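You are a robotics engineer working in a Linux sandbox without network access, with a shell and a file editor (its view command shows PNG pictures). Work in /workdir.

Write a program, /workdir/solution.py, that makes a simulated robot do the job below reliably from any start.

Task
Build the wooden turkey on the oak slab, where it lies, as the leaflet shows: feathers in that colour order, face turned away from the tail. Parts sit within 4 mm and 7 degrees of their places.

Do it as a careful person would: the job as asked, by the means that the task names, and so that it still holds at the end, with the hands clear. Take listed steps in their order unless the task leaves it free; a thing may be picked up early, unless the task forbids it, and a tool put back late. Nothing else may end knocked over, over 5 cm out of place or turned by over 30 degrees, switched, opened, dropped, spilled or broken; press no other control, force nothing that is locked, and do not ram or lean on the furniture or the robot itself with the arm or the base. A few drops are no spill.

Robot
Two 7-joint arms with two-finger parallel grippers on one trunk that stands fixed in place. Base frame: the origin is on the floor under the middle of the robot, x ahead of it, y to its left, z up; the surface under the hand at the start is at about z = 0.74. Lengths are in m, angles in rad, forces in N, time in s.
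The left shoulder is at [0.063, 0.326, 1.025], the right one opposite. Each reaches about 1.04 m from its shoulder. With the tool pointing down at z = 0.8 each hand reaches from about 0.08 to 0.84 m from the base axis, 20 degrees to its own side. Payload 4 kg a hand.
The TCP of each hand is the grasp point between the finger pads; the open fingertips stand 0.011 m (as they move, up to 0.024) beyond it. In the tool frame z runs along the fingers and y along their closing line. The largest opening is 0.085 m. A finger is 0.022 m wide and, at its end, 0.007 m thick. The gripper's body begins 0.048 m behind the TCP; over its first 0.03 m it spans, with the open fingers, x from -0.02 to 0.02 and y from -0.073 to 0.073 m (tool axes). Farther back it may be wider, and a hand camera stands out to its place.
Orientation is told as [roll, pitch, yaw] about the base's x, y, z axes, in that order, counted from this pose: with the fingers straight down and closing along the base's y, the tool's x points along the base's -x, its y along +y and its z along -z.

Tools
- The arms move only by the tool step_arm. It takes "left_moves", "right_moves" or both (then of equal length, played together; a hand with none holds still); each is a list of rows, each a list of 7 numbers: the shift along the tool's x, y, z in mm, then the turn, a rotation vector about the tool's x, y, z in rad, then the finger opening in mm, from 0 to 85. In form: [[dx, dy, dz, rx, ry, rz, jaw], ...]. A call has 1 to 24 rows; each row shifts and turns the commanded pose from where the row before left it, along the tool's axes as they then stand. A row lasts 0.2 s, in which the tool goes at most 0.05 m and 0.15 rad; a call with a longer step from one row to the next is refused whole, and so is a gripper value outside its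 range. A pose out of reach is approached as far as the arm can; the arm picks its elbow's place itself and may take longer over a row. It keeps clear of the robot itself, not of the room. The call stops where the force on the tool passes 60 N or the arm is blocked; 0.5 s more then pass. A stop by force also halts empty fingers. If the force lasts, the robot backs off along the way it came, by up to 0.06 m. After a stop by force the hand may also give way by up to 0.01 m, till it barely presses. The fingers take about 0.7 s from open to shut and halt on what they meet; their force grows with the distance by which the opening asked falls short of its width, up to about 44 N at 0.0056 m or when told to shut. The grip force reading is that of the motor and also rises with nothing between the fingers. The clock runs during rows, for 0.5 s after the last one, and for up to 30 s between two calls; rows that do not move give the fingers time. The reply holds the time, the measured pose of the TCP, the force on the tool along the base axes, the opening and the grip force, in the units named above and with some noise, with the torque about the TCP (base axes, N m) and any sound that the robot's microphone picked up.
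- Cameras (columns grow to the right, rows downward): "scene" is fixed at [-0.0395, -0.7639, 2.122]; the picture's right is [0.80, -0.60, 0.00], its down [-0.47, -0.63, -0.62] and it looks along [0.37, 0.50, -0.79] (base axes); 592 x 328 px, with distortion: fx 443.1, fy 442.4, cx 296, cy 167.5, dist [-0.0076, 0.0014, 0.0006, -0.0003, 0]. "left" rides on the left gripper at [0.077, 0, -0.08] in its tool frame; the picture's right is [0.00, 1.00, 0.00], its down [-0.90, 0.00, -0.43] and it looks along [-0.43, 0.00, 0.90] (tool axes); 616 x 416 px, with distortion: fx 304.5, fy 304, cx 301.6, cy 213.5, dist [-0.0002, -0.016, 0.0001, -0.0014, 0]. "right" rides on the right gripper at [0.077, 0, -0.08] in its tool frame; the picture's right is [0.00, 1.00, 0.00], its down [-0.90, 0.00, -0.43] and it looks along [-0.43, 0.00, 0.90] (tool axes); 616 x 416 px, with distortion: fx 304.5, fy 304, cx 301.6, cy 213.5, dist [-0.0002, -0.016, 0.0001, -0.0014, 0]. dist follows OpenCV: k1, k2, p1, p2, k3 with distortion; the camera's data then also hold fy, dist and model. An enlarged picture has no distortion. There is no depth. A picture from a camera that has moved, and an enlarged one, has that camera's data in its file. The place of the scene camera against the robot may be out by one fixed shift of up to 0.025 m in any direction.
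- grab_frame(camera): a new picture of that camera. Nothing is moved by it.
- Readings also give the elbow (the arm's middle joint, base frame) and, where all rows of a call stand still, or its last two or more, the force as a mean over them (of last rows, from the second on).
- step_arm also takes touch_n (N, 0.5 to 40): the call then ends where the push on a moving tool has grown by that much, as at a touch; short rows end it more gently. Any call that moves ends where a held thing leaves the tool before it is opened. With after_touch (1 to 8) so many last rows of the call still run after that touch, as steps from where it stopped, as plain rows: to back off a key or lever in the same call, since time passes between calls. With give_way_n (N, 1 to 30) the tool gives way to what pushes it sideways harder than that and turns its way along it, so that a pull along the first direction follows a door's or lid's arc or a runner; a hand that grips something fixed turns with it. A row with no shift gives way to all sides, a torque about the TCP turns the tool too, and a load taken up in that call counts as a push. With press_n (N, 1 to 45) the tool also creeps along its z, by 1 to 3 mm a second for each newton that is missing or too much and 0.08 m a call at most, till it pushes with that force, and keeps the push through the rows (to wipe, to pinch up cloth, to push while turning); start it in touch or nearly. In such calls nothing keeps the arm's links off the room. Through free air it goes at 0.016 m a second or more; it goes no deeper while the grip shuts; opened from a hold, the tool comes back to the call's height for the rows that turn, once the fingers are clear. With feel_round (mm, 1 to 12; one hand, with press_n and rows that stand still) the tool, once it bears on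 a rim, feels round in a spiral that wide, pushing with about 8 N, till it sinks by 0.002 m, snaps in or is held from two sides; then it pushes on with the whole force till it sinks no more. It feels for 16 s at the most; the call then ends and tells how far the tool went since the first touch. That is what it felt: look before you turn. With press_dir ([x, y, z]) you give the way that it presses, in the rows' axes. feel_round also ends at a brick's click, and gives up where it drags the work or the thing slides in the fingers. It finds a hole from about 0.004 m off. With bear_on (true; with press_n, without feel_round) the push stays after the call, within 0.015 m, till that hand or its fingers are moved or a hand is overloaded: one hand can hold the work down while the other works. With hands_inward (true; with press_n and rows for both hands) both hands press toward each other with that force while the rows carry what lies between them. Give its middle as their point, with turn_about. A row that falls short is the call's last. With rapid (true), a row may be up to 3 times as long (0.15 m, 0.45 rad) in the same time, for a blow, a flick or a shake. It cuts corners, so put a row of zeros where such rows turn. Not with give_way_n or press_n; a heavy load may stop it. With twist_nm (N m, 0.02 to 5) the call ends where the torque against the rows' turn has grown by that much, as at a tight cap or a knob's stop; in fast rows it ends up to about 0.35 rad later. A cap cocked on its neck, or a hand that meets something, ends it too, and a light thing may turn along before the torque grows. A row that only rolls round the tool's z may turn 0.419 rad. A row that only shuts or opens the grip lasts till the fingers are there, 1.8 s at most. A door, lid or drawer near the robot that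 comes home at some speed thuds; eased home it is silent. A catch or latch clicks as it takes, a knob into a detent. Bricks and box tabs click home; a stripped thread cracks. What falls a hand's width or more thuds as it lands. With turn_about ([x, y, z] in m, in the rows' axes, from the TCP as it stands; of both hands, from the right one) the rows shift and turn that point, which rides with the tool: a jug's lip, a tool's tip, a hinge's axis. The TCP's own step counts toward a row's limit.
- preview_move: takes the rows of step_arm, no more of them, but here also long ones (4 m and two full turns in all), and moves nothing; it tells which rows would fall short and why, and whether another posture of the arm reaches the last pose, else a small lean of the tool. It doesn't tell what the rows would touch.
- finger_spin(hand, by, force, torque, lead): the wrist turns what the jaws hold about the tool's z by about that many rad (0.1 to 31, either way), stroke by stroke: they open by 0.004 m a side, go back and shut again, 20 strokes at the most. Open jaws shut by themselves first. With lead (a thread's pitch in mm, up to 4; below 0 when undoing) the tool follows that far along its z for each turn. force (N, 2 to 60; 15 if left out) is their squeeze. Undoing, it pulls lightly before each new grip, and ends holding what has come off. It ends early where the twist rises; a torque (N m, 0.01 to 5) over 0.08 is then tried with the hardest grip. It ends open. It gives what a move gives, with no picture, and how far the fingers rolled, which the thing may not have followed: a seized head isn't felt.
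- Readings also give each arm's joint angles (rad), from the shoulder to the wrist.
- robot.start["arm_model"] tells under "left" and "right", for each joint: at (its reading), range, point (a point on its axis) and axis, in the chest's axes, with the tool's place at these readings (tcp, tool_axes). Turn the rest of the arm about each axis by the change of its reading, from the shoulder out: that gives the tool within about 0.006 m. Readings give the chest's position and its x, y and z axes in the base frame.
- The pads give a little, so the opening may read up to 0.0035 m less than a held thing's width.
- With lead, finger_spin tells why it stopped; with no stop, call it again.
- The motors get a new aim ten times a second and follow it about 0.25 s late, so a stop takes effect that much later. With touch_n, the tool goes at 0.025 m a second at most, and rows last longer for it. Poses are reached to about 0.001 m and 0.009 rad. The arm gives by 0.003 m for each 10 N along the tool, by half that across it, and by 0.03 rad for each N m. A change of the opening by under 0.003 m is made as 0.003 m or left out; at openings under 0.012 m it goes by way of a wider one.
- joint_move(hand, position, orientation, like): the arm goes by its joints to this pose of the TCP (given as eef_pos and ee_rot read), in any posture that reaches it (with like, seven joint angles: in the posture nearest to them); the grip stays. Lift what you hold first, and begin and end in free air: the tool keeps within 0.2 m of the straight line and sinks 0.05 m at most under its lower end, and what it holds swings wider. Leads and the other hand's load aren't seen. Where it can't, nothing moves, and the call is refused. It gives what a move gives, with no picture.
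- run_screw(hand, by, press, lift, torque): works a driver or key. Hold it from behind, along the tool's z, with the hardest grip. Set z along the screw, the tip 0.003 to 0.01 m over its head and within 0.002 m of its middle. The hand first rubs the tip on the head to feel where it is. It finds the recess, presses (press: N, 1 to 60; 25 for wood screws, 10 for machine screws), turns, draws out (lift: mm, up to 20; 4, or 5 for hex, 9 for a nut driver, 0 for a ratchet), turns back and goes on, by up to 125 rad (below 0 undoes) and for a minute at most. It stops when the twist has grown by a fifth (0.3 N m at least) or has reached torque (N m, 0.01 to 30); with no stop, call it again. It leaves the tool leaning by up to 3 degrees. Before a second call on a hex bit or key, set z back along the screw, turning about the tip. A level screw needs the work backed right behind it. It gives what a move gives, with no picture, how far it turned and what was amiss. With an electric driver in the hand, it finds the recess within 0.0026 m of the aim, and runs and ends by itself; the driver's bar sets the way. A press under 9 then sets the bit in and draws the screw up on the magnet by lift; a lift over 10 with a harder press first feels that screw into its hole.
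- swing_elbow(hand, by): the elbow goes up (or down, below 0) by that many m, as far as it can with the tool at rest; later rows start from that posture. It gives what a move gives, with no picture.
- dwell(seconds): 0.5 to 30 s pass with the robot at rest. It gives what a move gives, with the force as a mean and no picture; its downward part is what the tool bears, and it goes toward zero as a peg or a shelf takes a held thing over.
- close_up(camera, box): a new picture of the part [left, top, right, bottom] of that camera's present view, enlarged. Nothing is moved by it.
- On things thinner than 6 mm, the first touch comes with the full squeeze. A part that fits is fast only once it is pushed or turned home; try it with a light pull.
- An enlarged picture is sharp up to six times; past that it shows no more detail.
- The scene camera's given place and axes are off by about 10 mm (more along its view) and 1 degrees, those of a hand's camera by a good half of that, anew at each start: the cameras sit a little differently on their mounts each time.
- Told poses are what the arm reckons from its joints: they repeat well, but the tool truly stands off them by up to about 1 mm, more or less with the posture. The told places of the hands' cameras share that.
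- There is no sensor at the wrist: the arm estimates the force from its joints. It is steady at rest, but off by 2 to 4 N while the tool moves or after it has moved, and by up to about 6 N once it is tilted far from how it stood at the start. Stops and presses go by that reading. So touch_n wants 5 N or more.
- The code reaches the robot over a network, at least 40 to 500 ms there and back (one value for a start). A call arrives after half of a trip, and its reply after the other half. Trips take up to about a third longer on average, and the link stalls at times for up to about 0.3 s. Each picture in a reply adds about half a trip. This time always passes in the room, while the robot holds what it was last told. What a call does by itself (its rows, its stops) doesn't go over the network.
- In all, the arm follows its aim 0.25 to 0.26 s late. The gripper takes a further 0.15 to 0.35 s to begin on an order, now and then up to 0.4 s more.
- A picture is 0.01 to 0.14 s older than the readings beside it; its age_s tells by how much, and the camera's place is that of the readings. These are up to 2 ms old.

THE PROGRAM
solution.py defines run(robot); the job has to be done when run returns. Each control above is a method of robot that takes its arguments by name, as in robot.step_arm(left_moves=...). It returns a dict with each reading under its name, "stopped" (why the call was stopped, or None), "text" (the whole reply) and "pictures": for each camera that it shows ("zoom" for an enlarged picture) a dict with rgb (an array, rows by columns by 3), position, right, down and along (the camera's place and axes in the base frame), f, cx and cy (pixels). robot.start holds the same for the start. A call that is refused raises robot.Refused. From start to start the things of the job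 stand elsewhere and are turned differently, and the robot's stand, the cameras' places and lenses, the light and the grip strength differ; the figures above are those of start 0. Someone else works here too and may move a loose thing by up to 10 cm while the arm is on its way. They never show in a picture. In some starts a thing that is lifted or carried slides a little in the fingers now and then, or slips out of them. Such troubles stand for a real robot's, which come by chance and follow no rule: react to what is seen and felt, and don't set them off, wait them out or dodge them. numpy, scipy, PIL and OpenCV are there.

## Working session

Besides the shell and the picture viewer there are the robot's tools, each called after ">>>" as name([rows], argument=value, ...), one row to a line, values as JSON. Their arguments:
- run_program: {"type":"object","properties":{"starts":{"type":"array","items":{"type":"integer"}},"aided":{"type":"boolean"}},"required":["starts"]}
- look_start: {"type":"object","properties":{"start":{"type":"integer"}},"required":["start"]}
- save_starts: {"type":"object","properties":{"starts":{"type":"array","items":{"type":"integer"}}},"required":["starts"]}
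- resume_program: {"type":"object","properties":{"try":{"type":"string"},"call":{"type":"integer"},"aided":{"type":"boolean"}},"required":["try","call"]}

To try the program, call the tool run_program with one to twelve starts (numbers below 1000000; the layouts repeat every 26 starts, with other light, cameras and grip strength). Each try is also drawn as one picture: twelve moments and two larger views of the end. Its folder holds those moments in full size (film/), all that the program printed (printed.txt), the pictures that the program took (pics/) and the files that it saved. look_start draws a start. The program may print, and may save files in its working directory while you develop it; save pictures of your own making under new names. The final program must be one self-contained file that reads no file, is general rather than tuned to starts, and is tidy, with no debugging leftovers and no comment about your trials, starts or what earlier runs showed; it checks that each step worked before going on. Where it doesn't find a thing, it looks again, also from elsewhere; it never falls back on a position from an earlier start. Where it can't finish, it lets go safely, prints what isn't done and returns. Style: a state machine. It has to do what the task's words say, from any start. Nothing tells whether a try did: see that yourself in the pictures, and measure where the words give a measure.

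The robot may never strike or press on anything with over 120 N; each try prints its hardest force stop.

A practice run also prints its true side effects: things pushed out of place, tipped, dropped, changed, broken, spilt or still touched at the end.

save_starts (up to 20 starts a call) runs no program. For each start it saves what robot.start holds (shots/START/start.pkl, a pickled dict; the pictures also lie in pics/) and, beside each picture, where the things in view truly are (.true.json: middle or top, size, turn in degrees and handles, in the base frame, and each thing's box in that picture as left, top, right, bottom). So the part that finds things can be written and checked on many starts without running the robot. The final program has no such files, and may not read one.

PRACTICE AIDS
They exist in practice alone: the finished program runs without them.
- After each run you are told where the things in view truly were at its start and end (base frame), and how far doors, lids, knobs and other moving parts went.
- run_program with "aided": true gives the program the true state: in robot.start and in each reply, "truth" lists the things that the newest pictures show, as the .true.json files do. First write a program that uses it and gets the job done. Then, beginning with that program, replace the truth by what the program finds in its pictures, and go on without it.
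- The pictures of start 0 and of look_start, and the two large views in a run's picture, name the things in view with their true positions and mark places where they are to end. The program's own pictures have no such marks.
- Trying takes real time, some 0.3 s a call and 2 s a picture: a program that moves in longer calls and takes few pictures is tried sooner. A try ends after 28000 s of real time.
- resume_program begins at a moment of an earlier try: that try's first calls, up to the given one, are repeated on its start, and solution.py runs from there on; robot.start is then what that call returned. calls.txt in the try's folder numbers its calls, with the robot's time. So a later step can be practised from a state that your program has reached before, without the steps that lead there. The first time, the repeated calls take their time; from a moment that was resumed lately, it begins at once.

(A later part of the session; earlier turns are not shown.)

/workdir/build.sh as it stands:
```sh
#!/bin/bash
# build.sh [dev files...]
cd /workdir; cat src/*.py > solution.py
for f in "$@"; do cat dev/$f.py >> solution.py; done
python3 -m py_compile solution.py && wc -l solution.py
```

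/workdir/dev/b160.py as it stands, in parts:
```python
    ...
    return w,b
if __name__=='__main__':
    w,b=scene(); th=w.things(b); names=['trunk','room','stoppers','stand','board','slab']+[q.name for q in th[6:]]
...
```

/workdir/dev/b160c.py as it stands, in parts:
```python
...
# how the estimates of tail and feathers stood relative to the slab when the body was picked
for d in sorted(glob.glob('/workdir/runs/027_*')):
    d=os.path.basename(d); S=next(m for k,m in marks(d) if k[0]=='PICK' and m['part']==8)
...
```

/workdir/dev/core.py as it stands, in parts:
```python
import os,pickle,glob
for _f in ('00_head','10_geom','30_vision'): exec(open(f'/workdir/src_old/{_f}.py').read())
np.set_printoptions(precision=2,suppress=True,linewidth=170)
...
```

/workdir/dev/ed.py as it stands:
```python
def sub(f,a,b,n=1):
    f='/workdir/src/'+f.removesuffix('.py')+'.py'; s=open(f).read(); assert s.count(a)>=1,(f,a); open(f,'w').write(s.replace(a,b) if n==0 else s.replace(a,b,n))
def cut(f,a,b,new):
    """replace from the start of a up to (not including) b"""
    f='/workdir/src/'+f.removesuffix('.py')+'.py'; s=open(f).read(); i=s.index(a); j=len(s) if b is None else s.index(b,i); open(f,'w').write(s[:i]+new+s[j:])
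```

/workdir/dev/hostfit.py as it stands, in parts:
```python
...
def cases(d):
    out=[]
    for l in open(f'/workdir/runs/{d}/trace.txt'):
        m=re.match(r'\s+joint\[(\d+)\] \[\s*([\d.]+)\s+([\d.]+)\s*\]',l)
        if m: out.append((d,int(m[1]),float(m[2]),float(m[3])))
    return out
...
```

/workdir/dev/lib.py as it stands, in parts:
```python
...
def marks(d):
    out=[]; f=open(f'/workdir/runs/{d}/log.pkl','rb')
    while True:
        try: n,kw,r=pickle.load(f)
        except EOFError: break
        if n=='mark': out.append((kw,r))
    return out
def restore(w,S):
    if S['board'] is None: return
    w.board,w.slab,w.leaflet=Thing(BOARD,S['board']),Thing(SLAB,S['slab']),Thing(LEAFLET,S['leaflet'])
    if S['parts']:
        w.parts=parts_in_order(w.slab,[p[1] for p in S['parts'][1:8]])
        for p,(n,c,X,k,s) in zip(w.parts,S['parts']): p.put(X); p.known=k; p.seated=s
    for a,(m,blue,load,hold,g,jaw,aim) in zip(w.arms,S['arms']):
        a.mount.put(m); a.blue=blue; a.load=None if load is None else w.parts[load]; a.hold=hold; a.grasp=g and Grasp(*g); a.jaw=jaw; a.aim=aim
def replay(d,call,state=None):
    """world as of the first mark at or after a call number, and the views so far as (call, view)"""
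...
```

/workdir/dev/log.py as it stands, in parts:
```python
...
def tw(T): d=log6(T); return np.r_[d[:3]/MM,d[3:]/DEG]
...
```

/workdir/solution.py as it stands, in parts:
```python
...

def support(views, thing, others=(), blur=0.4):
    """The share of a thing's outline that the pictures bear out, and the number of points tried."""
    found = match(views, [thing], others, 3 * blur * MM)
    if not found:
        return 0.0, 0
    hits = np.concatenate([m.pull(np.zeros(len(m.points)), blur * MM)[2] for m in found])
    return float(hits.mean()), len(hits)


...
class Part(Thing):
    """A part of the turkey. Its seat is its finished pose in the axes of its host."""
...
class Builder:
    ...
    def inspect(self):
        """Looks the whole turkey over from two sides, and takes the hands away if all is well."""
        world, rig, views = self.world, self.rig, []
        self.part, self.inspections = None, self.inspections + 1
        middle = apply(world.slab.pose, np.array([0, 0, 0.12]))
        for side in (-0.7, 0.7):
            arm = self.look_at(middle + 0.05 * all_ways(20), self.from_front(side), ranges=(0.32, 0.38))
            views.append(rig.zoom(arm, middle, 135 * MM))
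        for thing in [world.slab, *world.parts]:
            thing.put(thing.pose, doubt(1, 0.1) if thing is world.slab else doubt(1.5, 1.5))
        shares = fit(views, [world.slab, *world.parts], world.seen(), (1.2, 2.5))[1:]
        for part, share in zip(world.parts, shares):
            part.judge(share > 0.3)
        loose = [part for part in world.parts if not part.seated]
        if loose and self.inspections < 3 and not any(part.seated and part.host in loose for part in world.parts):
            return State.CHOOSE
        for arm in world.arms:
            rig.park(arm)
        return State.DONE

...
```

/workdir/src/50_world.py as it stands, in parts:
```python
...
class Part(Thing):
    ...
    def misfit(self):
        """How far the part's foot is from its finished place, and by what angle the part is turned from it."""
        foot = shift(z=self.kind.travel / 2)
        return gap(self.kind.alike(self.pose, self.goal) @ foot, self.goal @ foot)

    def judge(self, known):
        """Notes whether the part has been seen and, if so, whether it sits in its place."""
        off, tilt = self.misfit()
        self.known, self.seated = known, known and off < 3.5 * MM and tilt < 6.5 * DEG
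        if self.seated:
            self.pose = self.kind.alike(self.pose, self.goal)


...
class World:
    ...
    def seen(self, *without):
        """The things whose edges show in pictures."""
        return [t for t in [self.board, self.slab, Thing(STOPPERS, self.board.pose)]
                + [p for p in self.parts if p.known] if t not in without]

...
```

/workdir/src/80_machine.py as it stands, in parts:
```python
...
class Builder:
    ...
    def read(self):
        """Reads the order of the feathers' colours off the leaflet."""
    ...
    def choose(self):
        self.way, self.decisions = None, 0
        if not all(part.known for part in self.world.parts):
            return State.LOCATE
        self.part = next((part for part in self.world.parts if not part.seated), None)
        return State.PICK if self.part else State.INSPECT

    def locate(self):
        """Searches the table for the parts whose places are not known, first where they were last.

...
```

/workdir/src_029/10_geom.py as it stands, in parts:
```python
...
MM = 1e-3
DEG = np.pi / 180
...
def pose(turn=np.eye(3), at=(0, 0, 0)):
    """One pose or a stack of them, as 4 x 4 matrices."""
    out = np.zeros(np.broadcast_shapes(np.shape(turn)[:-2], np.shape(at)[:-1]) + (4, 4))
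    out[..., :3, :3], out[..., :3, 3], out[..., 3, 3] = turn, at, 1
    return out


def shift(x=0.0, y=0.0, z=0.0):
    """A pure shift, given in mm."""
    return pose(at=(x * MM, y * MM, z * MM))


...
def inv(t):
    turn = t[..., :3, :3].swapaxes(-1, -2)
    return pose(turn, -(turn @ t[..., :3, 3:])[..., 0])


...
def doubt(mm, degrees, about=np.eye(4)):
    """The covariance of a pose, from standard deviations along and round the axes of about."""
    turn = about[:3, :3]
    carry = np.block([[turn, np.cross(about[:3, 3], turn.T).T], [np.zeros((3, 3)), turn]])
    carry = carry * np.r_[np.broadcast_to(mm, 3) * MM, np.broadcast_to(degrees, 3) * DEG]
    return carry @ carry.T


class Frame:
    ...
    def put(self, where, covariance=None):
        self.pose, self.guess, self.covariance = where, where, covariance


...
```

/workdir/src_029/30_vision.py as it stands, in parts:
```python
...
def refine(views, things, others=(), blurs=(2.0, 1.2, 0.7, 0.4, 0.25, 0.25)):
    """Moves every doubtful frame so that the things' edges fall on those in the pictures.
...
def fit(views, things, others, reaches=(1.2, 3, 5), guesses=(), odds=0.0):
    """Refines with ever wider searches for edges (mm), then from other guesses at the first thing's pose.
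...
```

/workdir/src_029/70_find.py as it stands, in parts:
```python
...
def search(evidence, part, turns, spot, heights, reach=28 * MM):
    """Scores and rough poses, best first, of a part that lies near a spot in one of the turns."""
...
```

View /workdir/v/a.png

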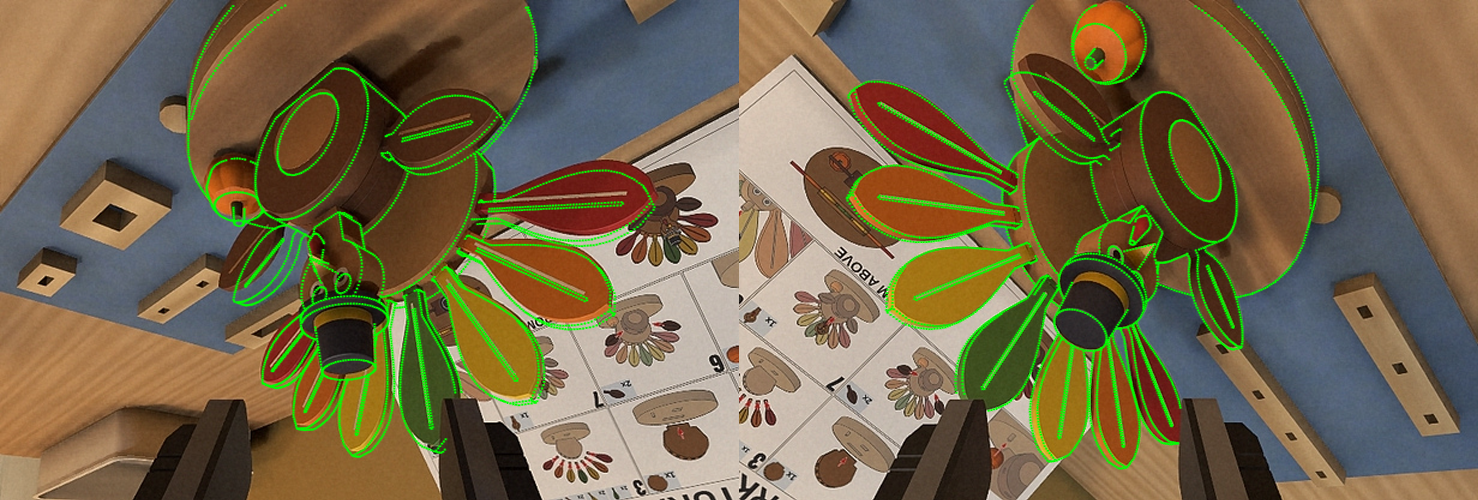

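```bash
cd /workdir/dev; python3 - <<'EOF'
from ed import *
sub('50_world','''    def judge(self, known):''','''    def home(self):
        """Shifts the estimate so that the foot is just in its place; views from different postures differ a little."""
        self.pose = pose(at=((self.goal - self.pose) @ shift(z=self.kind.travel / 2))[:3, 3]) @ self.pose

    def judge(self, known):''')
sub('80_machine','''        self.part = next((part for part in self.world.parts if not part.seated), None)
        return''','''        self.part = next((part for part in self.world.parts if not part.seated), None)
        for part in self.world.parts:
            if part.seated and not (self.part and self.part.host is part):
                part.home()
        return''')
EOF
cat > insp2.py <<'EOF'
from lib import *
import re
from multiprocessing import Pool
def one(d):
    m=re.search(r'\[(\d+)\|\d+s\] INSPECT',open(f'/workdir/runs/{d}/trace.txt').read())
    if not m: return d,[]
    c=int(m[1]); out=[]
    for variant in (0,1):
        w,V,S=replay(d,c+1,None); restore(w,next(s for k,s in marks(d) if k[0]=='INSPECT'))
        vs=[v for k,v in V.items() if k>c][:2]; before=max(p.misfit()[0] for p in w.parts)/MM
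        if variant:
            for p in w.parts: p.home()
        for t in [w.slab,*w.parts]: t.put(t.pose, doubt(1, 0.1) if t is w.slab else doubt(1.5, 1.5))
        sh=fit(vs,[w.slab,*w.parts],w.seen(),(1.2,2.5))
        M=np.array([p.misfit() for p in w.parts])/(MM,DEG)
        out.append(f'before {before:.1f} minshare {min(sh):.2f} mean {np.mean(sh):.2f} off {M[:,0].max():.1f} tilt {M[:,1].max():.1f}')
    return d,out
if __name__=='__main__':
    with Pool(2) as p:
        for d,o in p.imap(one,[os.path.basename(d) for d in sorted(glob.glob('/workdir/runs/027_*')+glob.glob('/workdir/runs/031_*'))]): print(d[-3:],' | '.join(o))
    for k,S in marks('031_start160'):
        if k[0]=='PICK' and S['part']<11: print(S['part'],S['slab'][:3,3]/MM,S['parts'][0][2][:3,3]/MM)
EOF
../py insp2.py
```

```text
140 before 1.9 minshare 0.69 mean 0.79 off 1.6 tilt 3.3 | before 1.9 minshare 0.69 mean 0.79 off 1.6 tilt 3.3
141 before 3.5 minshare 0.75 mean 0.84 off 1.4 tilt 3.1 | before 3.5 minshare 0.74 mean 0.84 off 1.2 tilt 3.0
142 before 1.8 minshare 0.68 mean 0.78 off 1.4 tilt 3.6 | before 1.8 minshare 0.68 mean 0.78 off 1.4 tilt 3.6
143 before 3.9 minshare 0.60 mean 0.73 off 1.6 tilt 3.6 | before 3.9 minshare 0.61 mean 0.73 off 1.7 tilt 3.7
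144 before 3.6 minshare 0.72 mean 0.80 off 1.8 tilt 3.5 | before 3.6 minshare 0.72 mean 0.80 off 1.8 tilt 3.5
145 before 3.4 minshare 0.72 mean 0.83 off 1.0 tilt 3.3 | before 3.4 minshare 0.72 mean 0.83 off 1.1 tilt 3.2
146 before 4.3 minshare 0.70 mean 0.79 off 1.7 tilt 3.1 | before 4.3 minshare 0.70 mean 0.79 off 1.7 tilt 3.1
147 before 3.2 minshare 0.72 mean 0.85 off 0.9 tilt 3.1 | before 3.2 minshare 0.72 mean 0.85 off 0.9 tilt 3.1
148 before 5.3 minshare 0.66 mean 0.74 off 3.2 tilt 4.7 | before 5.3 minshare 0.66 mean 0.74 off 2.5 tilt 4.3
149 before 1.9 minshare 0.72 mean 0.85 off 1.0 tilt 3.3 | before 1.9 minshare 0.72 mean 0.85 off 1.0 tilt 3.2
150 before 3.1 minshare 0.69 mean 0.79 off 1.5 tilt 3.4 | before 3.1 minshare 0.69 mean 0.79 off 1.4 tilt 3.4
151 
160 before 7.8 minshare 0.31 mean 0.80 off 10.3 tilt 3.6 | before 7.8 minshare 0.74 mean 0.86 off 1.1 tilt 3.2
164 before 3.8 minshare 0.71 mean 0.81 off 1.8 tilt 3.1 | before 3.8 minshare 0.71 mean 0.81 off 1.6 tilt 3.2
165 before 2.5 minshare 0.67 mean 0.78 off 1.6 tilt 3.8 | before 2.5 minshare 0.67 mean 0.78 off 1.6 tilt 3.8
166 before 2.3 minshare 0.63 mean 0.73 off 1.9 tilt 3.9 | before 2.3 minshare 0.63 mean 0.73 off 1.9 tilt 3.7
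167 before 2.3 minshare 0.71 mean 0.81 off 1.5 tilt 3.3 | before 2.3 minshare 0.71 mean 0.81 off 1.6 tilt 3.3
168 before 3.0 minshare 0.72 mean 0.79 off 1.7 tilt 3.8 | before 3.0 minshare 0.73 mean 0.79 off 1.7 tilt 3.8
169 before 2.1 minshare 0.73 mean 0.82 off 1.6 tilt 3.4 | before 2.1 minshare 0.73 mean 0.82 off 1.8 tilt 3.4
170 before 4.4 minshare 0.63 mean 0.72 off 1.9 tilt 3.9 | before 4.4 minshare 0.63 mean 0.72 off 1.7 tilt 4.2
171 before 3.1 minshare 0.66 mean 0.76 off 1.9 tilt 3.7 | before 3.1 minshare 0.66 mean 0.76 off 1.9 tilt 3.9
172 before 3.5 minshare 0.67 mean 0.77 off 1.4 tilt 3.6 | before 3.5 minshare 0.68 mean 0.77 off 1.5 tilt 3.7
173 before 6.4 minshare 0.55 mean 0.67 off 3.2 tilt 3.7 | before 6.4 minshare 0.40 mean 0.60 off 6.1 tilt 5.4
174 before 3.5 minshare 0.70 mean 0.78 off 1.3 tilt 4.5 | before 3.5 minshare 0.70 mean 0.79 off 1.2 tilt 4.2
0 [588.8  125.48 747.05] [ 748.68 -134.59  747.58]
1 [590.02 126.73 748.53] [630.15 126.7  763.81]
2 [590.02 126.73 748.53] [627.47 124.07 760.82]
3 [590.02 126.73 748.53] [627.77 123.32 760.98]
4 [590.02 126.73 748.53] [627.36 123.34 761.02]
5 [590.02 126.73 748.53] [626.87 122.79 761.48]
6 [590.02 126.73 748.53] [626.45 122.81 761.91]
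7 [590.02 126.73 748.53] [626.42 122.67 763.84]
8 [590.02 126.73 748.53] [626.75 121.34 763.98]
8 [586.13 122.37 747.7 ] [622.86 116.98 763.16]
9 [585.23 123.86 745.86] [622.86 116.98 763.16]
10 [586.42 123.42 745.63] [622.86 116.98 763.16]
7 [585.18 123.47 745.65] [625.72 122.76 760.95]
10 [585.18 123.47 745.65] [625.6  124.97 760.45]
```

```bash
cd /workdir/dev; python3 - <<'EOF'
s=open('insp2.py').read()
s=s.replace("for variant in (0,1):","for variant in (2,):").replace("""        for t in [w.slab,*w.parts]: t.put(t.pose, doubt(1, 0.1)""","""        T=[w.slab,*w.parts]
        for t in T: t.put(t.pose)
        for v in vs: v.told.put(v.told.guess,doubt(4,0.3))
        refine(vs,T,w.seen(),(5,4,3,2,1.2))
        out.append(' '.join(str(tw(inv(v.told.guess)@v.told.pose).round(1)) for v in vs))
        for v in vs: v.told.put(v.told.pose,doubt(1,0.1))
        for t in [w.slab,*w.parts]: t.put(t.pose, doubt(1, 0.1)""").replace("    for k,S in marks('031_start160'):","    for k,S in marks('031_start173'):")
open('insp3.py','w').write(s)
EOF
../py insp3.py
```

```text
140 [-0.6 -0.9 -1.1 -0.2  0.2  0. ] [ 0.7 -1.1 -2.2 -0.2 -0.1 -0. ] | before 1.9 minshare 0.69 mean 0.79 off 1.6 tilt 3.2
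141 [ 4.7  0.3 -0.8  0.1 -0.5  0.1] [ 3.6 -0.7  0.9 -0.2 -0.3 -0. ] | before 3.5 minshare 0.75 mean 0.84 off 1.4 tilt 3.2
142 [-2.8 -1.2 -0.9 -0.4  0.3  0.1] [ 2.3 -2.  -1.6 -0.2 -0.3 -0.3] | before 1.8 minshare 0.68 mean 0.77 off 1.5 tilt 3.6
143 [-0.5 -1.7 -0.8  0.  -0.1  0.1] [-0.3 -3.7 -1.9 -0.4  0.1 -0.1] | before 3.9 minshare 0.60 mean 0.73 off 1.7 tilt 3.7
144 [-2.3 -0.2 -0.5 -0.1  0.4  0.1] [-0.4 -1.2 -0.4 -0.2  0.  -0. ] | before 3.6 minshare 0.72 mean 0.80 off 1.8 tilt 3.5
145 [-0.6  0.7 -0.5 -0.2  0.1  0.3] [ 2.1 -1.5 -1.  -0.2 -0.5  0.1] | before 3.4 minshare 0.72 mean 0.83 off 1.2 tilt 3.7
146 [ 4.3 -1.1 -0.2 -0.4 -0.4  0.2] [ 1.4  0.1  0.9 -0.3 -0.2 -0.2] | before 4.3 minshare 0.70 mean 0.79 off 1.7 tilt 3.2
147 [-2.1 -2.6 -1.7 -0.1  0.1  0. ] [ 0.6 -2.6 -2.7 -0.2 -0.1  0.1] | before 3.2 minshare 0.72 mean 0.85 off 1.0 tilt 3.0
148 [ 1.6 -4.2 -3.6 -0.3 -0.2  0.2] [ 4.9 -0.7 -1.  -0.2 -0.1  0. ] | before 5.3 minshare 0.64 mean 0.74 off 2.7 tilt 4.2
149 [ 1.6 -1.3  1.6 -0.3 -0.2  0.1] [ 0.9  0.1  1.  -0.1 -0.3 -0.3] | before 1.9 minshare 0.72 mean 0.85 off 1.0 tilt 3.3
150 [-2.3 -0.8 -1.6 -0.   0.4  0.1] [ 1.3 -2.4 -0.6 -0.4 -0.1 -0.2] | before 3.1 minshare 0.69 mean 0.79 off 1.6 tilt 3.4
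151 
160 [ 4.1 -0.8 -0.3 -0.6  0.  -0.1] [ 2.6  2.8  1.4 -0.  -0.3 -0.4] | before 7.8 minshare 0.74 mean 0.86 off 1.0 tilt 3.2
164 [-0.4 -0.9 -1.  -0.2  0.1 -0. ] [-0.3 -0.  -0.9 -0.3  0.2 -0. ] | before 3.8 minshare 0.71 mean 0.81 off 1.7 tilt 3.2
165 [-0.6 -2.7 -0.8 -0.4  0.2 -0.1] [ 0.9 -1.4 -0.7 -0.3  0.  -0.4] | before 2.5 minshare 0.67 mean 0.78 off 1.7 tilt 3.8
166 [-0.5 -2.  -0.7 -0.3 -0.2 -0.1] [-0.1 -1.6 -1.2 -0.1 -0.  -0.1] | before 2.3 minshare 0.63 mean 0.73 off 2.0 tilt 3.7
167 [ 0.9  0.1 -2.  -0.  -0.  -0.2] [ 2.1  0.5 -0.8 -0.  -0.1  0.1] | before 2.3 minshare 0.71 mean 0.81 off 1.6 tilt 3.3
168 [-1.7  1.   0.8 -0.1  0.1 -0. ] [ 0.7 -2.5 -1.5 -0.2 -0.2 -0.1] | before 3.0 minshare 0.72 mean 0.79 off 1.8 tilt 3.8
169 [-3.3 -0.4 -2.1 -0.1  0.3  0. ] [ 2.8 -1.2 -1.9 -0.2 -0.2 -0.1] | before 2.1 minshare 0.73 mean 0.81 off 1.9 tilt 3.3
170 [-2.7 -0.3 -1.  -0.   0.5 -0.1] [ 3.7 -0.5 -0.7 -0.2 -0.3 -0.3] | before 4.4 minshare 0.63 mean 0.72 off 1.7 tilt 4.2
171 [-1.1 -2.   0.2 -0.2 -0.   0.1] [ 1.7 -2.8 -1.4 -0.2 -0.4 -0. ] | before 3.1 minshare 0.66 mean 0.76 off 1.9 tilt 3.9
172 [-1.6 -0.8  0.7 -0.2 -0.4  0.1] [-1.4 -2.2 -1.7 -0.3 -0.1 -0.2] | before 3.5 minshare 0.68 mean 0.77 off 1.5 tilt 3.7
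173 [ 5.9 -3.3 -3.6 -0.4  0.1 -0.3] [ 3.9  3.3  2.5 -0.1 -0.2 -0.2] | before 6.4 minshare 0.56 mean 0.67 off 2.4 tilt 3.8
174 [-0.7 -2.5 -0.8 -0.5  0.1  0.1] [ 3.   0.1 -0.1 -0.1 -0.4 -0.3] | before 3.5 minshare 0.70 mean 0.78 off 1.3 tilt 4.0
0 [588.76  24.87 748.08] [ 748.53 -235.28  749.12]
1 [588.36  26.03 748.81] [628.69  26.18 764.1 ]
2 [588.36  26.03 748.81] [628.19  27.27 764.42]
3 [588.36  26.03 748.81] [628.53  27.25 764.02]
4 [588.36  26.03 748.81] [628.65  27.82 764.38]
5 [588.36  26.03 748.81] [629.51  24.68 763.11]
6 [588.36  26.03 748.81] [629.83  24.45 763.67]
7 [588.36  26.03 748.81] [626.74  23.5  764.29]
7 [586.34  24.39 748.56] [624.73  22.02 764.03]
8 [586.34  24.39 748.56] [627.85  22.05 765.02]
9 [588.17  23.12 746.68] [627.85  22.05 765.02]
10 [588.42  27.94 748.11] [627.85  22.05 765.02]
```

```bash
cd /workdir/dev; python3 - <<'EOF'
from ed import *
sub('80_machine','''        for thing in [world.slab, *world.parts]:
            thing.put(thing.pose, doubt(1, 0.1) if thing is world.slab else doubt(1.5, 1.5))
        shares = fit(views, [world.slab, *world.parts], world.seen(), (1.2, 2.5))[1:]
''','''        turkey = [world.slab, *world.parts]
        line_up(views, turkey, world.seen())
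        for thing in turkey:
            thing.put(thing.pose, doubt(1, 0.1) if thing is world.slab else doubt(1.5, 1.5))
        shares = fit(views, turkey, world.seen(), (1.2, 2.5))[1:]
''')
sub('30_vision','''def support(views''','''def line_up(views, things, others):
    """Moves the cameras so that the things, taken as one rigid whole, fall on their pictures."""
    for thing in things:
        thing.put(thing.pose)
    for view in views:
        view.told.put(view.told.guess, doubt(4, 0.3))
    refine(views, things, others, (5, 4, 3, 2, 1.2))
    for view in views:
        view.told.put(view.told.pose, doubt(1, 0.1))


def support(views''')
EOF
cd ..; ./build.sh; awk 'length>120' solution.py; cp solution.py plain_032.py; rm -rf src_032; cp -r src src_032; cd dev; ../py sim.py 031_start164 2>&1 | tail -4 | cut -c1-150
```

```text
2415 solution.py
  wing: Lw36z66c5.3t30 -> t69 watch[ 0.2  0.4 -0.9] 42s
  head: Rw20z33c9.2t30 Lw41z67c1.7t62 -> t15 watch[-0.1  0.9 -0.5] 57s
  hat: Lw28z32c0.2t15 -> t15 watch[-0.4  0.8 -0.4] 27s
031_start164 sim 463 joint moves 8 cpu 126
```

>>> run_program(starts=[175,176,177,178,179,180,181,182,183,184,185,186])

```text
start 175: the program ran to its end; ended at 1133 s after 618 calls; force stops 0; side effects: none; picture: runs/032_start175/film.png
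truly, at the start (base frame, m): tail holder middle [0.75, -0.235, 0.807], turned -90.0 degrees; red feather middle [0.533, 0.315, 0.804], turned -90.0 degrees; orange feather middle [0.653, 0.195, 0.804], turned -90.0 degrees; yellow feather middle [0.533, 0.255, 0.804], turned -90.0 degrees; green feather middle [0.653, 0.315, 0.804], turned -90.0 degrees; yellow feather middle [0.653, 0.375, 0.804], turned -90.0 degrees; orange feather middle [0.533, 0.195, 0.804], turned -90.0 degrees; red feather middle [0.653, 0.255, 0.804], turned -90.0 degrees; turkey body middle [0.606, -0.143, 0.796], turned 168.0 degrees; turkey wing middle [0.645, -0.21, 0.789], turned -90.0 degrees; turkey wing middle [0.645, -0.275, 0.789], turned -90.0 degrees; turkey head middle [0.677, -0.362, 0.757], turned -167.0 degrees; turkey hat middle [0.728, 0.099, 0.762], turned -166.0 degrees; wooden pumpkin middle [0.769, -0.028, 0.768], turned 62.0 degrees; oak slab middle [0.59, 0.025, 0.771], turned -90.0 degrees; turkey board middle [0.635, 0.025, 0.753], turned -90.0 degrees
truly, at the end (base frame, m): tail holder middle [0.63, 0.026, 0.821], turned -90.0 degrees; red feather middle [0.63, -0.059, 0.866], turned 90.0 degrees; orange feather middle [0.629, 0.089, 0.892], turned -90.0 degrees; yellow feather middle [0.63, -0.009, 0.91], turned -90.0 degrees; green feather middle [0.63, 0.025, 0.916], turned -90.0 degrees; yellow feather middle [0.63, 0.06, 0.91], turned -90.0 degrees; orange feather middle [0.631, -0.038, 0.892], turned -90.0 degrees; red feather middle [0.63, 0.11, 0.866], turned -90.0 degrees; turkey body middle [0.568, 0.026, 0.811], turned -90.0 degrees; turkey wing middle [0.568, 0.084, 0.842], turned -90.0 degrees; turkey wing middle [0.568, -0.033, 0.842],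 turned -90.0 degrees; turkey head middle [0.562, 0.026, 0.882], turned -90.0 degrees; turkey hat middle [0.568, 0.025, 0.927], turned 179.0 degrees; wooden pumpkin middle [0.562, -0.048, 0.8], turned 67.0 degrees

start 176: the program ran to its end; ended at 974 s after 562 calls; force stops 0; side effects: none; picture: runs/032_start176/film.png
truly, at the start (base frame, m): tail holder middle [0.75, -0.285, 0.807], turned -90.0 degrees; red feather middle [0.533, 0.265, 0.804], turned -90.0 degrees; orange feather middle [0.653, 0.145, 0.804], turned -90.0 degrees; yellow feather middle [0.533, 0.205, 0.804], turned -90.0 degrees; green feather middle [0.653, 0.265, 0.804], turned -90.0 degrees; yellow feather middle [0.653, 0.325, 0.804], turned -90.0 degrees; orange feather middle [0.533, 0.145, 0.804], turned -90.0 degrees; red feather middle [0.653, 0.205, 0.804], turned -90.0 degrees; turkey body middle [0.456, -0.167, 0.788], turned -77.0 degrees; turkey wing middle [0.645, -0.26, 0.789], turned -90.0 degrees; turkey wing middle [0.645, -0.325, 0.789], turned -90.0 degrees; turkey head middle [0.57, -0.373, 0.759], turned -21.0 degrees; turkey hat middle [0.753, 0.082, 0.762], turned 141.0 degrees; wooden pumpkin middle [0.773, -0.061, 0.768], turned 31.0 degrees; oak slab middle [0.59, -0.025, 0.771], turned -90.0 degrees; turkey board middle [0.635, -0.025, 0.753], turned -90.0 degrees
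truly, at the end (base frame, m): tail holder middle [0.63, -0.025, 0.821], turned -90.0 degrees; red feather middle [0.631, -0.11, 0.866], turned 90.0 degrees; orange feather middle [0.629, 0.038, 0.892], turned -90.0 degrees; yellow feather middle [0.628, -0.06, 0.91], turned -90.0 degrees; green feather middle [0.63, -0.026, 0.916], turned -90.0 degrees; yellow feather middle [0.63, 0.009, 0.91], turned -90.0 degrees; orange feather middle [0.63, -0.089, 0.892], turned -90.0 degrees; red feather middle [0.629, 0.059, 0.866], turned -90.0 degrees; turkey body middle [0.568, -0.025, 0.811], turned -90.0 degrees; turkey wing middle [0.568, 0.033, 0.842], turned -90.0 degrees; turkey wing middle [0.567, -0.084, 0.842], turned -90.0 degrees; turkey head middle [0.56, -0.025, 0.882], turned -90.0 degrees; turkey hat middle [0.565, -0.025, 0.927], turned 116.0 degrees; wooden pumpkin middle [0.562, -0.099, 0.8], turned 46.0 degrees

start 177: the program ran to its end; ended at 1185 s after 591 calls; force stops 0; side effects: none; picture: runs/032_start177/film.png
truly, at the start (base frame, m): tail holder middle [0.75, -0.235, 0.807], turned -90.0 degrees; red feather middle [0.533, 0.315, 0.804], turned -90.0 degrees; orange feather middle [0.653, 0.195, 0.804], turned -90.0 degrees; yellow feather middle [0.533, 0.255, 0.804], turned -90.0 degrees; green feather middle [0.653, 0.315, 0.804], turned -90.0 degrees; yellow feather middle [0.653, 0.375, 0.804], turned -90.0 degrees; orange feather middle [0.533, 0.195, 0.804], turned -90.0 degrees; red feather middle [0.653, 0.255, 0.804], turned -90.0 degrees; turkey body middle [0.673, -0.397, 0.788], turned 53.0 degrees; turkey wing middle [0.645, -0.21, 0.789], turned -90.0 degrees; turkey wing middle [0.645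, -0.275, 0.789], turned -90.0 degrees; turkey head middle [0.438, -0.106, 0.75], turned -6.0 degrees; turkey hat middle [0.757, 0.119, 0.762], turned -18.0 degrees; wooden pumpkin middle [0.713, 0.007, 0.768], turned -79.0 degrees; oak slab middle [0.59, 0.025, 0.771], turned -90.0 degrees; turkey board middle [0.635, 0.025, 0.753], turned -90.0 degrees
truly, at the end (base frame, m): tail holder middle [0.63, 0.025, 0.821], turned -90.0 degrees; red feather middle [0.63, -0.059, 0.866], turned 90.0 degrees; orange feather middle [0.629, 0.088, 0.892], turned -90.0 degrees; yellow feather middle [0.63, -0.01, 0.91], turned -90.0 degrees; green feather middle [0.628, 0.025, 0.916], turned -90.0 degrees; yellow feather middle [0.63, 0.06, 0.91], turned -90.0 degrees; orange feather middle [0.63, -0.039, 0.892], turned -90.0 degrees; red feather middle [0.629, 0.109, 0.866], turned -90.0 degrees; turkey body middle [0.568, 0.025, 0.811], turned 89.0 degrees; turkey wing middle [0.569, 0.084, 0.842], turned -91.0 degrees; turkey wing middle [0.567, -0.034, 0.842], turned -91.0 degrees; turkey head middle [0.562, 0.025, 0.882], turned -89.0 degrees; turkey hat middle [0.569, 0.026, 0.927], turned -69.0 degrees; wooden pumpkin middle [0.562, -0.049, 0.8], turned -100.0 degrees
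pick: the head slipped out of the right hand
pick: the fingers shut to 16.8 mm on the head
pick: the fingers shut to 17.6 mm on the head

start 178: the program ran to its end; ended at 1209 s after 697 calls; force stops 0; side effects: none; picture: runs/032_start178/film.png
truly, at the start (base frame, m): tail holder middle [0.75, -0.235, 0.807], turned -90.0 degrees; red feather middle [0.533, 0.315, 0.804], turned -90.0 degrees; orange feather middle [0.653, 0.195, 0.804], turned -90.0 degrees; yellow feather middle [0.533, 0.255, 0.804], turned -90.0 degrees; green feather middle [0.653, 0.315, 0.804], turned -90.0 degrees; yellow feather middle [0.653, 0.375, 0.804], turned -90.0 degrees; orange feather middle [0.533, 0.195, 0.804], turned -90.0 degrees; red feather middle [0.653, 0.255, 0.804], turned -90.0 degrees; turkey body middle [0.494, -0.461, 0.758], turned 158.0 degrees; turkey wing middle [0.645, -0.21, 0.789], turned -90.0 degrees; turkey wing middle [0.645, -0.275, 0.789], turned -90.0 degrees; turkey head middle [0.596, -0.191, 0.759], turned 29.0 degrees; turkey hat middle [0.772, 0.036, 0.762], turned -17.0 degrees; wooden pumpkin middle [0.718, -0.029, 0.768], turned 85.0 degrees; oak slab middle [0.59, 0.025, 0.771], turned -90.0 degrees; turkey board middle [0.635, 0.025, 0.753], turned -90.0 degrees
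truly, at the end (base frame, m): tail holder middle [0.63, 0.025, 0.821], turned -90.0 degrees; red feather middle [0.631, -0.059, 0.866], turned 90.0 degrees; orange feather middle [0.629, 0.088, 0.892], turned -90.0 degrees; yellow feather middle [0.631, -0.01, 0.91], turned -90.0 degrees; green feather middle [0.632, 0.025, 0.916], turned -90.0 degrees; yellow feather middle [0.631, 0.06, 0.91], turned -90.0 degrees; orange feather middle [0.631, -0.038, 0.892], turned -90.0 degrees; red feather middle [0.629, 0.109, 0.866], turned -90.0 degrees; turkey body middle [0.568, 0.025, 0.811], turned -90.0 degrees; turkey wing middle [0.567, 0.084, 0.842], turned 90.0 degrees; turkey wing middle [0.568, -0.034, 0.842], turned -90.0 degrees; turkey head middle [0.562, 0.025, 0.882], turned -90.0 degrees; turkey hat middle [0.568, 0.025, 0.927], turned -39.0 degrees; wooden pumpkin middle [0.562, -0.048, 0.8], turned 32.0 degrees
carry: the left arm refused a move: it found no way there; nothing moved
carry: the wing slipped out of the left hand
hand_over: the head slipped out of the right hand

start 179: the program ran to its end; ended at 1124 s after 564 calls; force stops 0; side effects: none; picture: runs/032_start179/film.png
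truly, at the start (base frame, m): tail holder middle [0.75, -0.135, 0.807], turned -90.0 degrees; red feather middle [0.533, 0.415, 0.804], turned -90.0 degrees; orange feather middle [0.653, 0.295, 0.804], turned -90.0 degrees; yellow feather middle [0.533, 0.355, 0.804], turned -90.0 degrees; green feather middle [0.653, 0.415, 0.804], turned -90.0 degrees; yellow feather middle [0.653, 0.475, 0.804], turned -90.0 degrees; orange feather middle [0.533, 0.295, 0.804], turned -90.0 degrees; red feather middle [0.653, 0.355, 0.804], turned -90.0 degrees; turkey body middle [0.685, -0.133, 0.796], turned 87.0 degrees; turkey wing middle [0.645, -0.11, 0.789], turned -90.0 degrees; turkey wing middle [0.645, -0.175, 0.789], turned -90.0 degrees; turkey head middle [0.582, -0.022, 0.759], turned 37.0 degrees; turkey hat middle [0.771, 0.153, 0.762], turned 151.0 degrees; wooden pumpkin middle [0.714, 0.061, 0.768], turned 21.0 degrees; oak slab middle [0.59, 0.125, 0.771], turned -90.0 degrees; turkey board middle [0.635, 0.125, 0.753], turned -90.0 degrees
truly, at the end (base frame, m): tail holder middle [0.63, 0.125, 0.821], turned -90.0 degrees; red feather middle [0.631, 0.04, 0.866], turned -90.0 degrees; orange feather middle [0.63, 0.188, 0.892], turned -90.0 degrees; yellow feather middle [0.63, 0.09, 0.91], turned -90.0 degrees; green feather middle [0.632, 0.125, 0.916], turned -90.0 degrees; yellow feather middle [0.63, 0.159, 0.91], turned -90.0 degrees; orange feather middle [0.63, 0.061, 0.892], turned -90.0 degrees; red feather middle [0.631, 0.209, 0.866], turned -90.0 degrees; turkey body middle [0.568, 0.125, 0.811], turned -90.0 degrees; turkey wing middle [0.568, 0.184, 0.842], turned -90.0 degrees; turkey wing middle [0.567, 0.066, 0.842], turned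 -90.0 degrees; turkey head middle [0.56, 0.125, 0.882], turned -90.0 degrees; turkey hat middle [0.565, 0.126, 0.927], turned 147.0 degrees; wooden pumpkin middle [0.562, 0.051, 0.8], turned -2.0 degrees; oak slab middle [0.59, 0.125, 0.771], turned -90.0 degrees

start 180: the program ran to its end; ended at 1059 s after 632 calls; force stops 0; side effects: none; picture: runs/032_start180/film.png
truly, at the start (base frame, m): tail holder middle [0.75, -0.185, 0.807], turned -90.0 degrees; red feather middle [0.533, 0.365, 0.804], turned -90.0 degrees; orange feather middle [0.653, 0.245, 0.804], turned -90.0 degrees; yellow feather middle [0.533, 0.305, 0.804], turned -90.0 degrees; green feather middle [0.653, 0.365, 0.804], turned -90.0 degrees; yellow feather middle [0.653, 0.425, 0.804], turned -90.0 degrees; orange feather middle [0.533, 0.245, 0.804], turned -90.0 degrees; red feather middle [0.653, 0.305, 0.804], turned -90.0 degrees; turkey body middle [0.577, -0.26, 0.796], turned -85.0 degrees; turkey wing middle [0.645, -0.16, 0.789], turned -90.0 degrees; turkey wing middle [0.645, -0.225, 0.789], turned -90.0 degrees; turkey head middle [0.685, -0.093, 0.758], turned 130.0 degrees; turkey hat middle [0.764, 0.159, 0.762], turned 155.0 degrees; wooden pumpkin middle [0.726, 0.071, 0.768], turned 121.0 degrees; oak slab middle [0.59, 0.075, 0.771], turned -90.0 degrees; turkey board middle [0.635, 0.075, 0.753], turned -90.0 degrees
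truly, at the end (base frame, m): tail holder middle [0.631, 0.075, 0.821], turned -90.0 degrees; red feather middle [0.631, -0.009, 0.866], turned 90.0 degrees; orange feather middle [0.631, 0.138, 0.892], turned -90.0 degrees; yellow feather middle [0.63, 0.04, 0.91], turned -90.0 degrees; green feather middle [0.631, 0.075, 0.916], turned -90.0 degrees; yellow feather middle [0.63, 0.11, 0.91], turned -90.0 degrees; orange feather middle [0.63, 0.012, 0.892], turned -90.0 degrees; red feather middle [0.631, 0.159, 0.866], turned -90.0 degrees; turkey body middle [0.568, 0.075, 0.811], turned 89.0 degrees; turkey wing middle [0.569, 0.134, 0.842], turned -91.0 degrees; turkey wing middle [0.567, 0.017, 0.842], turned -91.0 degrees; turkey head middle [0.562, 0.075, 0.882], turned -91.0 degrees; turkey hat middle [0.569, 0.075, 0.927], turned 157.0 degrees; wooden pumpkin middle [0.562, 0.001, 0.8], turned 111.0 degrees

start 181: the program ran to its end; ended at 1145 s after 541 calls; force stops 0; side effects: none; picture: runs/032_start181/film.png
truly, at the start (base frame, m): tail holder middle [0.75, -0.185, 0.807], turned -90.0 degrees; red feather middle [0.533, 0.365, 0.804], turned -90.0 degrees; orange feather middle [0.653, 0.245, 0.804], turned -90.0 degrees; yellow feather middle [0.533, 0.305, 0.804], turned -90.0 degrees; green feather middle [0.653, 0.365, 0.804], turned -90.0 degrees; yellow feather middle [0.653, 0.425, 0.804], turned -90.0 degrees; orange feather middle [0.533, 0.245, 0.804], turned -90.0 degrees; red feather middle [0.653, 0.305, 0.804], turned -90.0 degrees; turkey body middle [0.58, -0.263, 0.796], turned 79.0 degrees; turkey wing middle [0.645, -0.16, 0.789], turned -90.0 degrees; turkey wing middle [0.645, -0.225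, 0.789], turned -90.0 degrees; turkey head middle [0.714, -0.081, 0.758], turned -93.0 degrees; turkey hat middle [0.716, 0.08, 0.762], turned -118.0 degrees; wooden pumpkin middle [0.771, 0.016, 0.768], turned -173.0 degrees; oak slab middle [0.59, 0.075, 0.771], turned -90.0 degrees; turkey board middle [0.635, 0.075, 0.753], turned -90.0 degrees
truly, at the end (base frame, m): tail holder middle [0.63, 0.075, 0.821], turned -90.0 degrees; red feather middle [0.631, -0.01, 0.866], turned 90.0 degrees; orange feather middle [0.63, 0.138, 0.892], turned -90.0 degrees; yellow feather middle [0.63, 0.04, 0.91], turned -90.0 degrees; green feather middle [0.63, 0.075, 0.916], turned -90.0 degrees; yellow feather middle [0.63, 0.11, 0.91], turned -90.0 degrees; orange feather middle [0.63, 0.011, 0.892], turned -90.0 degrees; red feather middle [0.629, 0.159, 0.866], turned -90.0 degrees; turkey body middle [0.568, 0.075, 0.811], turned 89.0 degrees; turkey wing middle [0.569, 0.134, 0.842], turned -91.0 degrees; turkey wing middle [0.567, 0.016, 0.842], turned -91.0 degrees; turkey head middle [0.561, 0.075, 0.882], turned -91.0 degrees; turkey hat middle [0.568, 0.075, 0.927], turned -124.0 degrees; wooden pumpkin middle [0.561, 0.001, 0.8], turned -163.0 degrees

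start 182: the program ran to its end; ended at 1225 s after 724 calls; force stops 0; side effects: none; picture: runs/032_start182/film.png
truly, at the start (base frame, m): tail holder middle [0.75, -0.235, 0.807], turned -90.0 degrees; red feather middle [0.533, 0.315, 0.804], turned -90.0 degrees; orange feather middle [0.653, 0.195, 0.804], turned -90.0 degrees; yellow feather middle [0.533, 0.255, 0.804], turned -90.0 degrees; green feather middle [0.653, 0.315, 0.804], turned -90.0 degrees; yellow feather middle [0.653, 0.375, 0.804], turned -90.0 degrees; orange feather middle [0.533, 0.195, 0.804], turned -90.0 degrees; red feather middle [0.653, 0.255, 0.804], turned -90.0 degrees; turkey body middle [0.576, -0.275, 0.777], turned -173.0 degrees; turkey wing middle [0.645, -0.21, 0.789], turned -90.0 degrees; turkey wing middle [0.645, -0.275, 0.789], turned -90.0 degrees; turkey head middle [0.653, -0.142, 0.758], turned 87.0 degrees; turkey hat middle [0.766, 0.073, 0.762], turned 152.0 degrees; wooden pumpkin middle [0.73, -0.085, 0.768], turned 104.0 degrees; oak slab middle [0.59, 0.025, 0.771], turned -90.0 degrees; turkey board middle [0.635, 0.025, 0.753], turned -90.0 degrees
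truly, at the end (base frame, m): tail holder middle [0.63, 0.025, 0.821], turned -89.0 degrees; red feather middle [0.631, -0.059, 0.866], turned 91.0 degrees; orange feather middle [0.629, 0.088, 0.892], turned -89.0 degrees; yellow feather middle [0.631, -0.01, 0.91], turned -89.0 degrees; green feather middle [0.63, 0.025, 0.916], turned -89.0 degrees; yellow feather middle [0.63, 0.06, 0.91], turned -89.0 degrees; orange feather middle [0.631, -0.038, 0.892], turned -89.0 degrees; red feather middle [0.629, 0.109, 0.866], turned -89.0 degrees; turkey body middle [0.568, 0.025, 0.811], turned 90.0 degrees; turkey wing middle [0.567, 0.084, 0.842], turned -90.0 degrees; turkey wing middle [0.568, -0.034, 0.842], turned -90.0 degrees; turkey head middle [0.561, 0.025, 0.882], turned -90.0 degrees; turkey hat middle [0.568, 0.024, 0.927], turned 162.0 degrees; wooden pumpkin middle [0.562, -0.049, 0.8], turned 102.0 degrees
pick: the body is not where it was
pick: no way to bring the body to its place
pick: no way to bring the body to its place
decide: the body gets no nearer to its place

start 183: the program ran to its end; ended at 929 s after 590 calls; force stops 0; side effects: none; picture: runs/032_start183/film.png
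truly, at the start (base frame, m): tail holder middle [0.75, -0.335, 0.807], turned -90.0 degrees; red feather middle [0.533, 0.215, 0.804], turned -90.0 degrees; orange feather middle [0.653, 0.095, 0.804], turned -90.0 degrees; yellow feather middle [0.533, 0.155, 0.804], turned -90.0 degrees; green feather middle [0.653, 0.215, 0.804], turned -90.0 degrees; yellow feather middle [0.653, 0.275, 0.804], turned -90.0 degrees; orange feather middle [0.533, 0.095, 0.804], turned -90.0 degrees; red feather middle [0.653, 0.155, 0.804], turned -90.0 degrees; turkey body middle [0.649, -0.506, 0.788], turned -7.0 degrees; turkey wing middle [0.645, -0.31, 0.789], turned -90.0 degrees; turkey wing middle [0.645, -0.375, 0.789], turned -90.0 degrees; turkey head middle [0.572, -0.344, 0.759], turned 92.0 degrees; turkey hat middle [0.736, -0.042, 0.762], turned -105.0 degrees; wooden pumpkin middle [0.732, -0.158, 0.768], turned 17.0 degrees; oak slab middle [0.59, -0.075, 0.771], turned -90.0 degrees; turkey board middle [0.635, -0.075, 0.753], turned -90.0 degrees
truly, at the end (base frame, m): tail holder middle [0.63, -0.076, 0.821], turned -90.0 degrees; red feather middle [0.63, -0.16, 0.866], turned -90.0 degrees; orange feather middle [0.631, -0.012, 0.892], turned -90.0 degrees; yellow feather middle [0.63, -0.11, 0.91], turned -90.0 degrees; green feather middle [0.628, -0.076, 0.916], turned -90.0 degrees; yellow feather middle [0.63, -0.041, 0.91], turned -90.0 degrees; orange feather middle [0.632, -0.139, 0.892], turned -90.0 degrees; red feather middle [0.63, 0.009, 0.866], turned -90.0 degrees; turkey body middle [0.568, -0.076, 0.811], turned 90.0 degrees; turkey wing middle [0.569, -0.017, 0.842], turned -90.0 degrees; turkey wing middle [0.568, -0.134,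 0.842], turned -90.0 degrees; turkey head middle [0.562, -0.076, 0.882], turned -90.0 degrees; turkey hat middle [0.569, -0.076, 0.927], turned -101.0 degrees; wooden pumpkin middle [0.562, -0.149, 0.8], turned 1.0 degrees

start 184: the program ran to its end; ended at 1007 s after 606 calls; force stops 0; side effects: none; picture: runs/032_start184/film.png
truly, at the start (base frame, m): tail holder middle [0.8, -0.135, 0.807], turned -90.0 degrees; red feather middle [0.583, 0.415, 0.804], turned -90.0 degrees; orange feather middle [0.703, 0.295, 0.804], turned -90.0 degrees; yellow feather middle [0.583, 0.355, 0.804], turned -90.0 degrees; green feather middle [0.703, 0.415, 0.804], turned -90.0 degrees; yellow feather middle [0.703, 0.475, 0.804], turned -90.0 degrees; orange feather middle [0.583, 0.295, 0.804], turned -90.0 degrees; red feather middle [0.703, 0.355, 0.804], turned -90.0 degrees; turkey body middle [0.655, -0.095, 0.796], turned 85.0 degrees; turkey wing middle [0.695, -0.11, 0.789], turned -90.0 degrees; turkey wing middle [0.695, -0.175, 0.789], turned -90.0 degrees; turkey head middle [0.73, -0.096, 0.759], turned 6.0 degrees; turkey hat middle [0.778, 0.212, 0.762], turned -112.0 degrees; wooden pumpkin middle [0.801, 0.108, 0.768], turned 57.0 degrees; oak slab middle [0.64, 0.125, 0.771], turned -90.0 degrees; turkey board middle [0.685, 0.125, 0.753], turned -90.0 degrees
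truly, at the end (base frame, m): tail holder middle [0.68, 0.125, 0.821], turned -90.0 degrees; red feather middle [0.68, 0.04, 0.866], turned -90.0 degrees; orange feather middle [0.682, 0.188, 0.892], turned -90.0 degrees; yellow feather middle [0.68, 0.09, 0.91], turned -90.0 degrees; green feather middle [0.681, 0.125, 0.916], turned -90.0 degrees; yellow feather middle [0.68, 0.16, 0.91], turned -90.0 degrees; orange feather middle [0.681, 0.061, 0.892], turned 90.0 degrees; red feather middle [0.68, 0.209, 0.866], turned -90.0 degrees; turkey body middle [0.619, 0.125, 0.811], turned 90.0 degrees; turkey wing middle [0.618, 0.183, 0.842], turned -90.0 degrees; turkey wing middle [0.618, 0.066, 0.842], turned -90.0 degrees; turkey head middle [0.611, 0.124, 0.882], turned -90.0 degrees; turkey hat middle [0.615, 0.124, 0.927], turned -108.0 degrees; wooden pumpkin middle [0.613, 0.051, 0.8], turned -165.0 degrees

start 185: the program ran to its end; ended at 1086 s after 553 calls; force stops 0; side effects: none; picture: runs/032_start185/film.png
truly, at the start (base frame, m): tail holder middle [0.75, -0.285, 0.807], turned -90.0 degrees; red feather middle [0.533, 0.265, 0.804], turned -90.0 degrees; orange feather middle [0.653, 0.145, 0.804], turned -90.0 degrees; yellow feather middle [0.533, 0.205, 0.804], turned -90.0 degrees; green feather middle [0.653, 0.265, 0.804], turned -90.0 degrees; yellow feather middle [0.653, 0.325, 0.804], turned -90.0 degrees; orange feather middle [0.533, 0.145, 0.804], turned -90.0 degrees; red feather middle [0.653, 0.205, 0.804], turned -90.0 degrees; turkey body middle [0.694, -0.23, 0.796], turned -85.0 degrees; turkey wing middle [0.645, -0.26, 0.789], turned -90.0 degrees; turkey wing middle [0.645, -0.325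, 0.789], turned -90.0 degrees; turkey head middle [0.587, -0.278, 0.758], turned -26.0 degrees; turkey hat middle [0.776, -0.006, 0.762], turned 73.0 degrees; wooden pumpkin middle [0.768, -0.075, 0.768], turned -17.0 degrees; oak slab middle [0.59, -0.025, 0.771], turned -90.0 degrees; turkey board middle [0.635, -0.025, 0.753], turned -90.0 degrees
truly, at the end (base frame, m): tail holder middle [0.63, -0.025, 0.821], turned -90.0 degrees; red feather middle [0.63, -0.11, 0.866], turned 90.0 degrees; orange feather middle [0.63, 0.038, 0.892], turned -90.0 degrees; yellow feather middle [0.63, -0.06, 0.91], turned -90.0 degrees; green feather middle [0.632, -0.026, 0.916], turned -90.0 degrees; yellow feather middle [0.63, 0.01, 0.91], turned -90.0 degrees; orange feather middle [0.631, -0.089, 0.892], turned -90.0 degrees; red feather middle [0.631, 0.059, 0.866], turned -90.0 degrees; turkey body middle [0.568, -0.025, 0.811], turned 90.0 degrees; turkey wing middle [0.568, 0.033, 0.842], turned -90.0 degrees; turkey wing middle [0.568, -0.084, 0.842], turned -90.0 degrees; turkey head middle [0.561, -0.025, 0.882], turned -90.0 degrees; turkey hat middle [0.568, -0.026, 0.927], turned 105.0 degrees; wooden pumpkin middle [0.562, -0.099, 0.8], turned -13.0 degrees

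start 186: the program ran to its end; ended at 1166 s after 642 calls; force stops 0; side effects: none; picture: runs/032_start186/film.png
truly, at the start (base frame, m): tail holder middle [0.75, -0.135, 0.807], turned -90.0 degrees; red feather middle [0.533, 0.415, 0.804], turned -90.0 degrees; orange feather middle [0.653, 0.295, 0.804], turned -90.0 degrees; yellow feather middle [0.533, 0.355, 0.804], turned -90.0 degrees; green feather middle [0.653, 0.415, 0.804], turned -90.0 degrees; yellow feather middle [0.653, 0.475, 0.804], turned -90.0 degrees; orange feather middle [0.533, 0.295, 0.804], turned -90.0 degrees; red feather middle [0.653, 0.355, 0.804], turned -90.0 degrees; turkey body middle [0.582, -0.099, 0.796], turned 51.0 degrees; turkey wing middle [0.645, -0.11, 0.789], turned -90.0 degrees; turkey wing middle [0.645, -0.175, 0.789], turned -90.0 degrees; turkey head middle [0.795, -0.048, 0.757], turned -98.0 degrees; turkey hat middle [0.741, 0.231, 0.762], turned -61.0 degrees; wooden pumpkin middle [0.728, 0.117, 0.768], turned 129.0 degrees; oak slab middle [0.59, 0.125, 0.771], turned -90.0 degrees; turkey board middle [0.635, 0.125, 0.753], turned -90.0 degrees
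truly, at the end (base frame, m): tail holder middle [0.631, 0.127, 0.821], turned -89.0 degrees; red feather middle [0.631, 0.043, 0.866], turned -89.0 degrees; orange feather middle [0.63, 0.19, 0.892], turned -89.0 degrees; yellow feather middle [0.631, 0.092, 0.91], turned -89.0 degrees; green feather middle [0.631, 0.127, 0.916], turned -89.0 degrees; yellow feather middle [0.631, 0.162, 0.91], turned -89.0 degrees; orange feather middle [0.631, 0.063, 0.892], turned -89.0 degrees; red feather middle [0.63, 0.211, 0.866], turned -89.0 degrees; turkey body middle [0.568, 0.126, 0.811], turned 90.0 degrees; turkey wing middle [0.568, 0.185, 0.842], turned -90.0 degrees; turkey wing middle [0.569, 0.068, 0.842], turned -90.0 degrees; turkey head middle [0.562, 0.126, 0.882], turned -90.0 degrees; turkey hat middle [0.569, 0.126, 0.927], turned -66.0 degrees; wooden pumpkin middle [0.563, 0.053, 0.8], turned 98.0 degrees; oak slab middle [0.59, 0.127, 0.771], turned -89.0 degrees
pick: the pumpkin is not where it was
```

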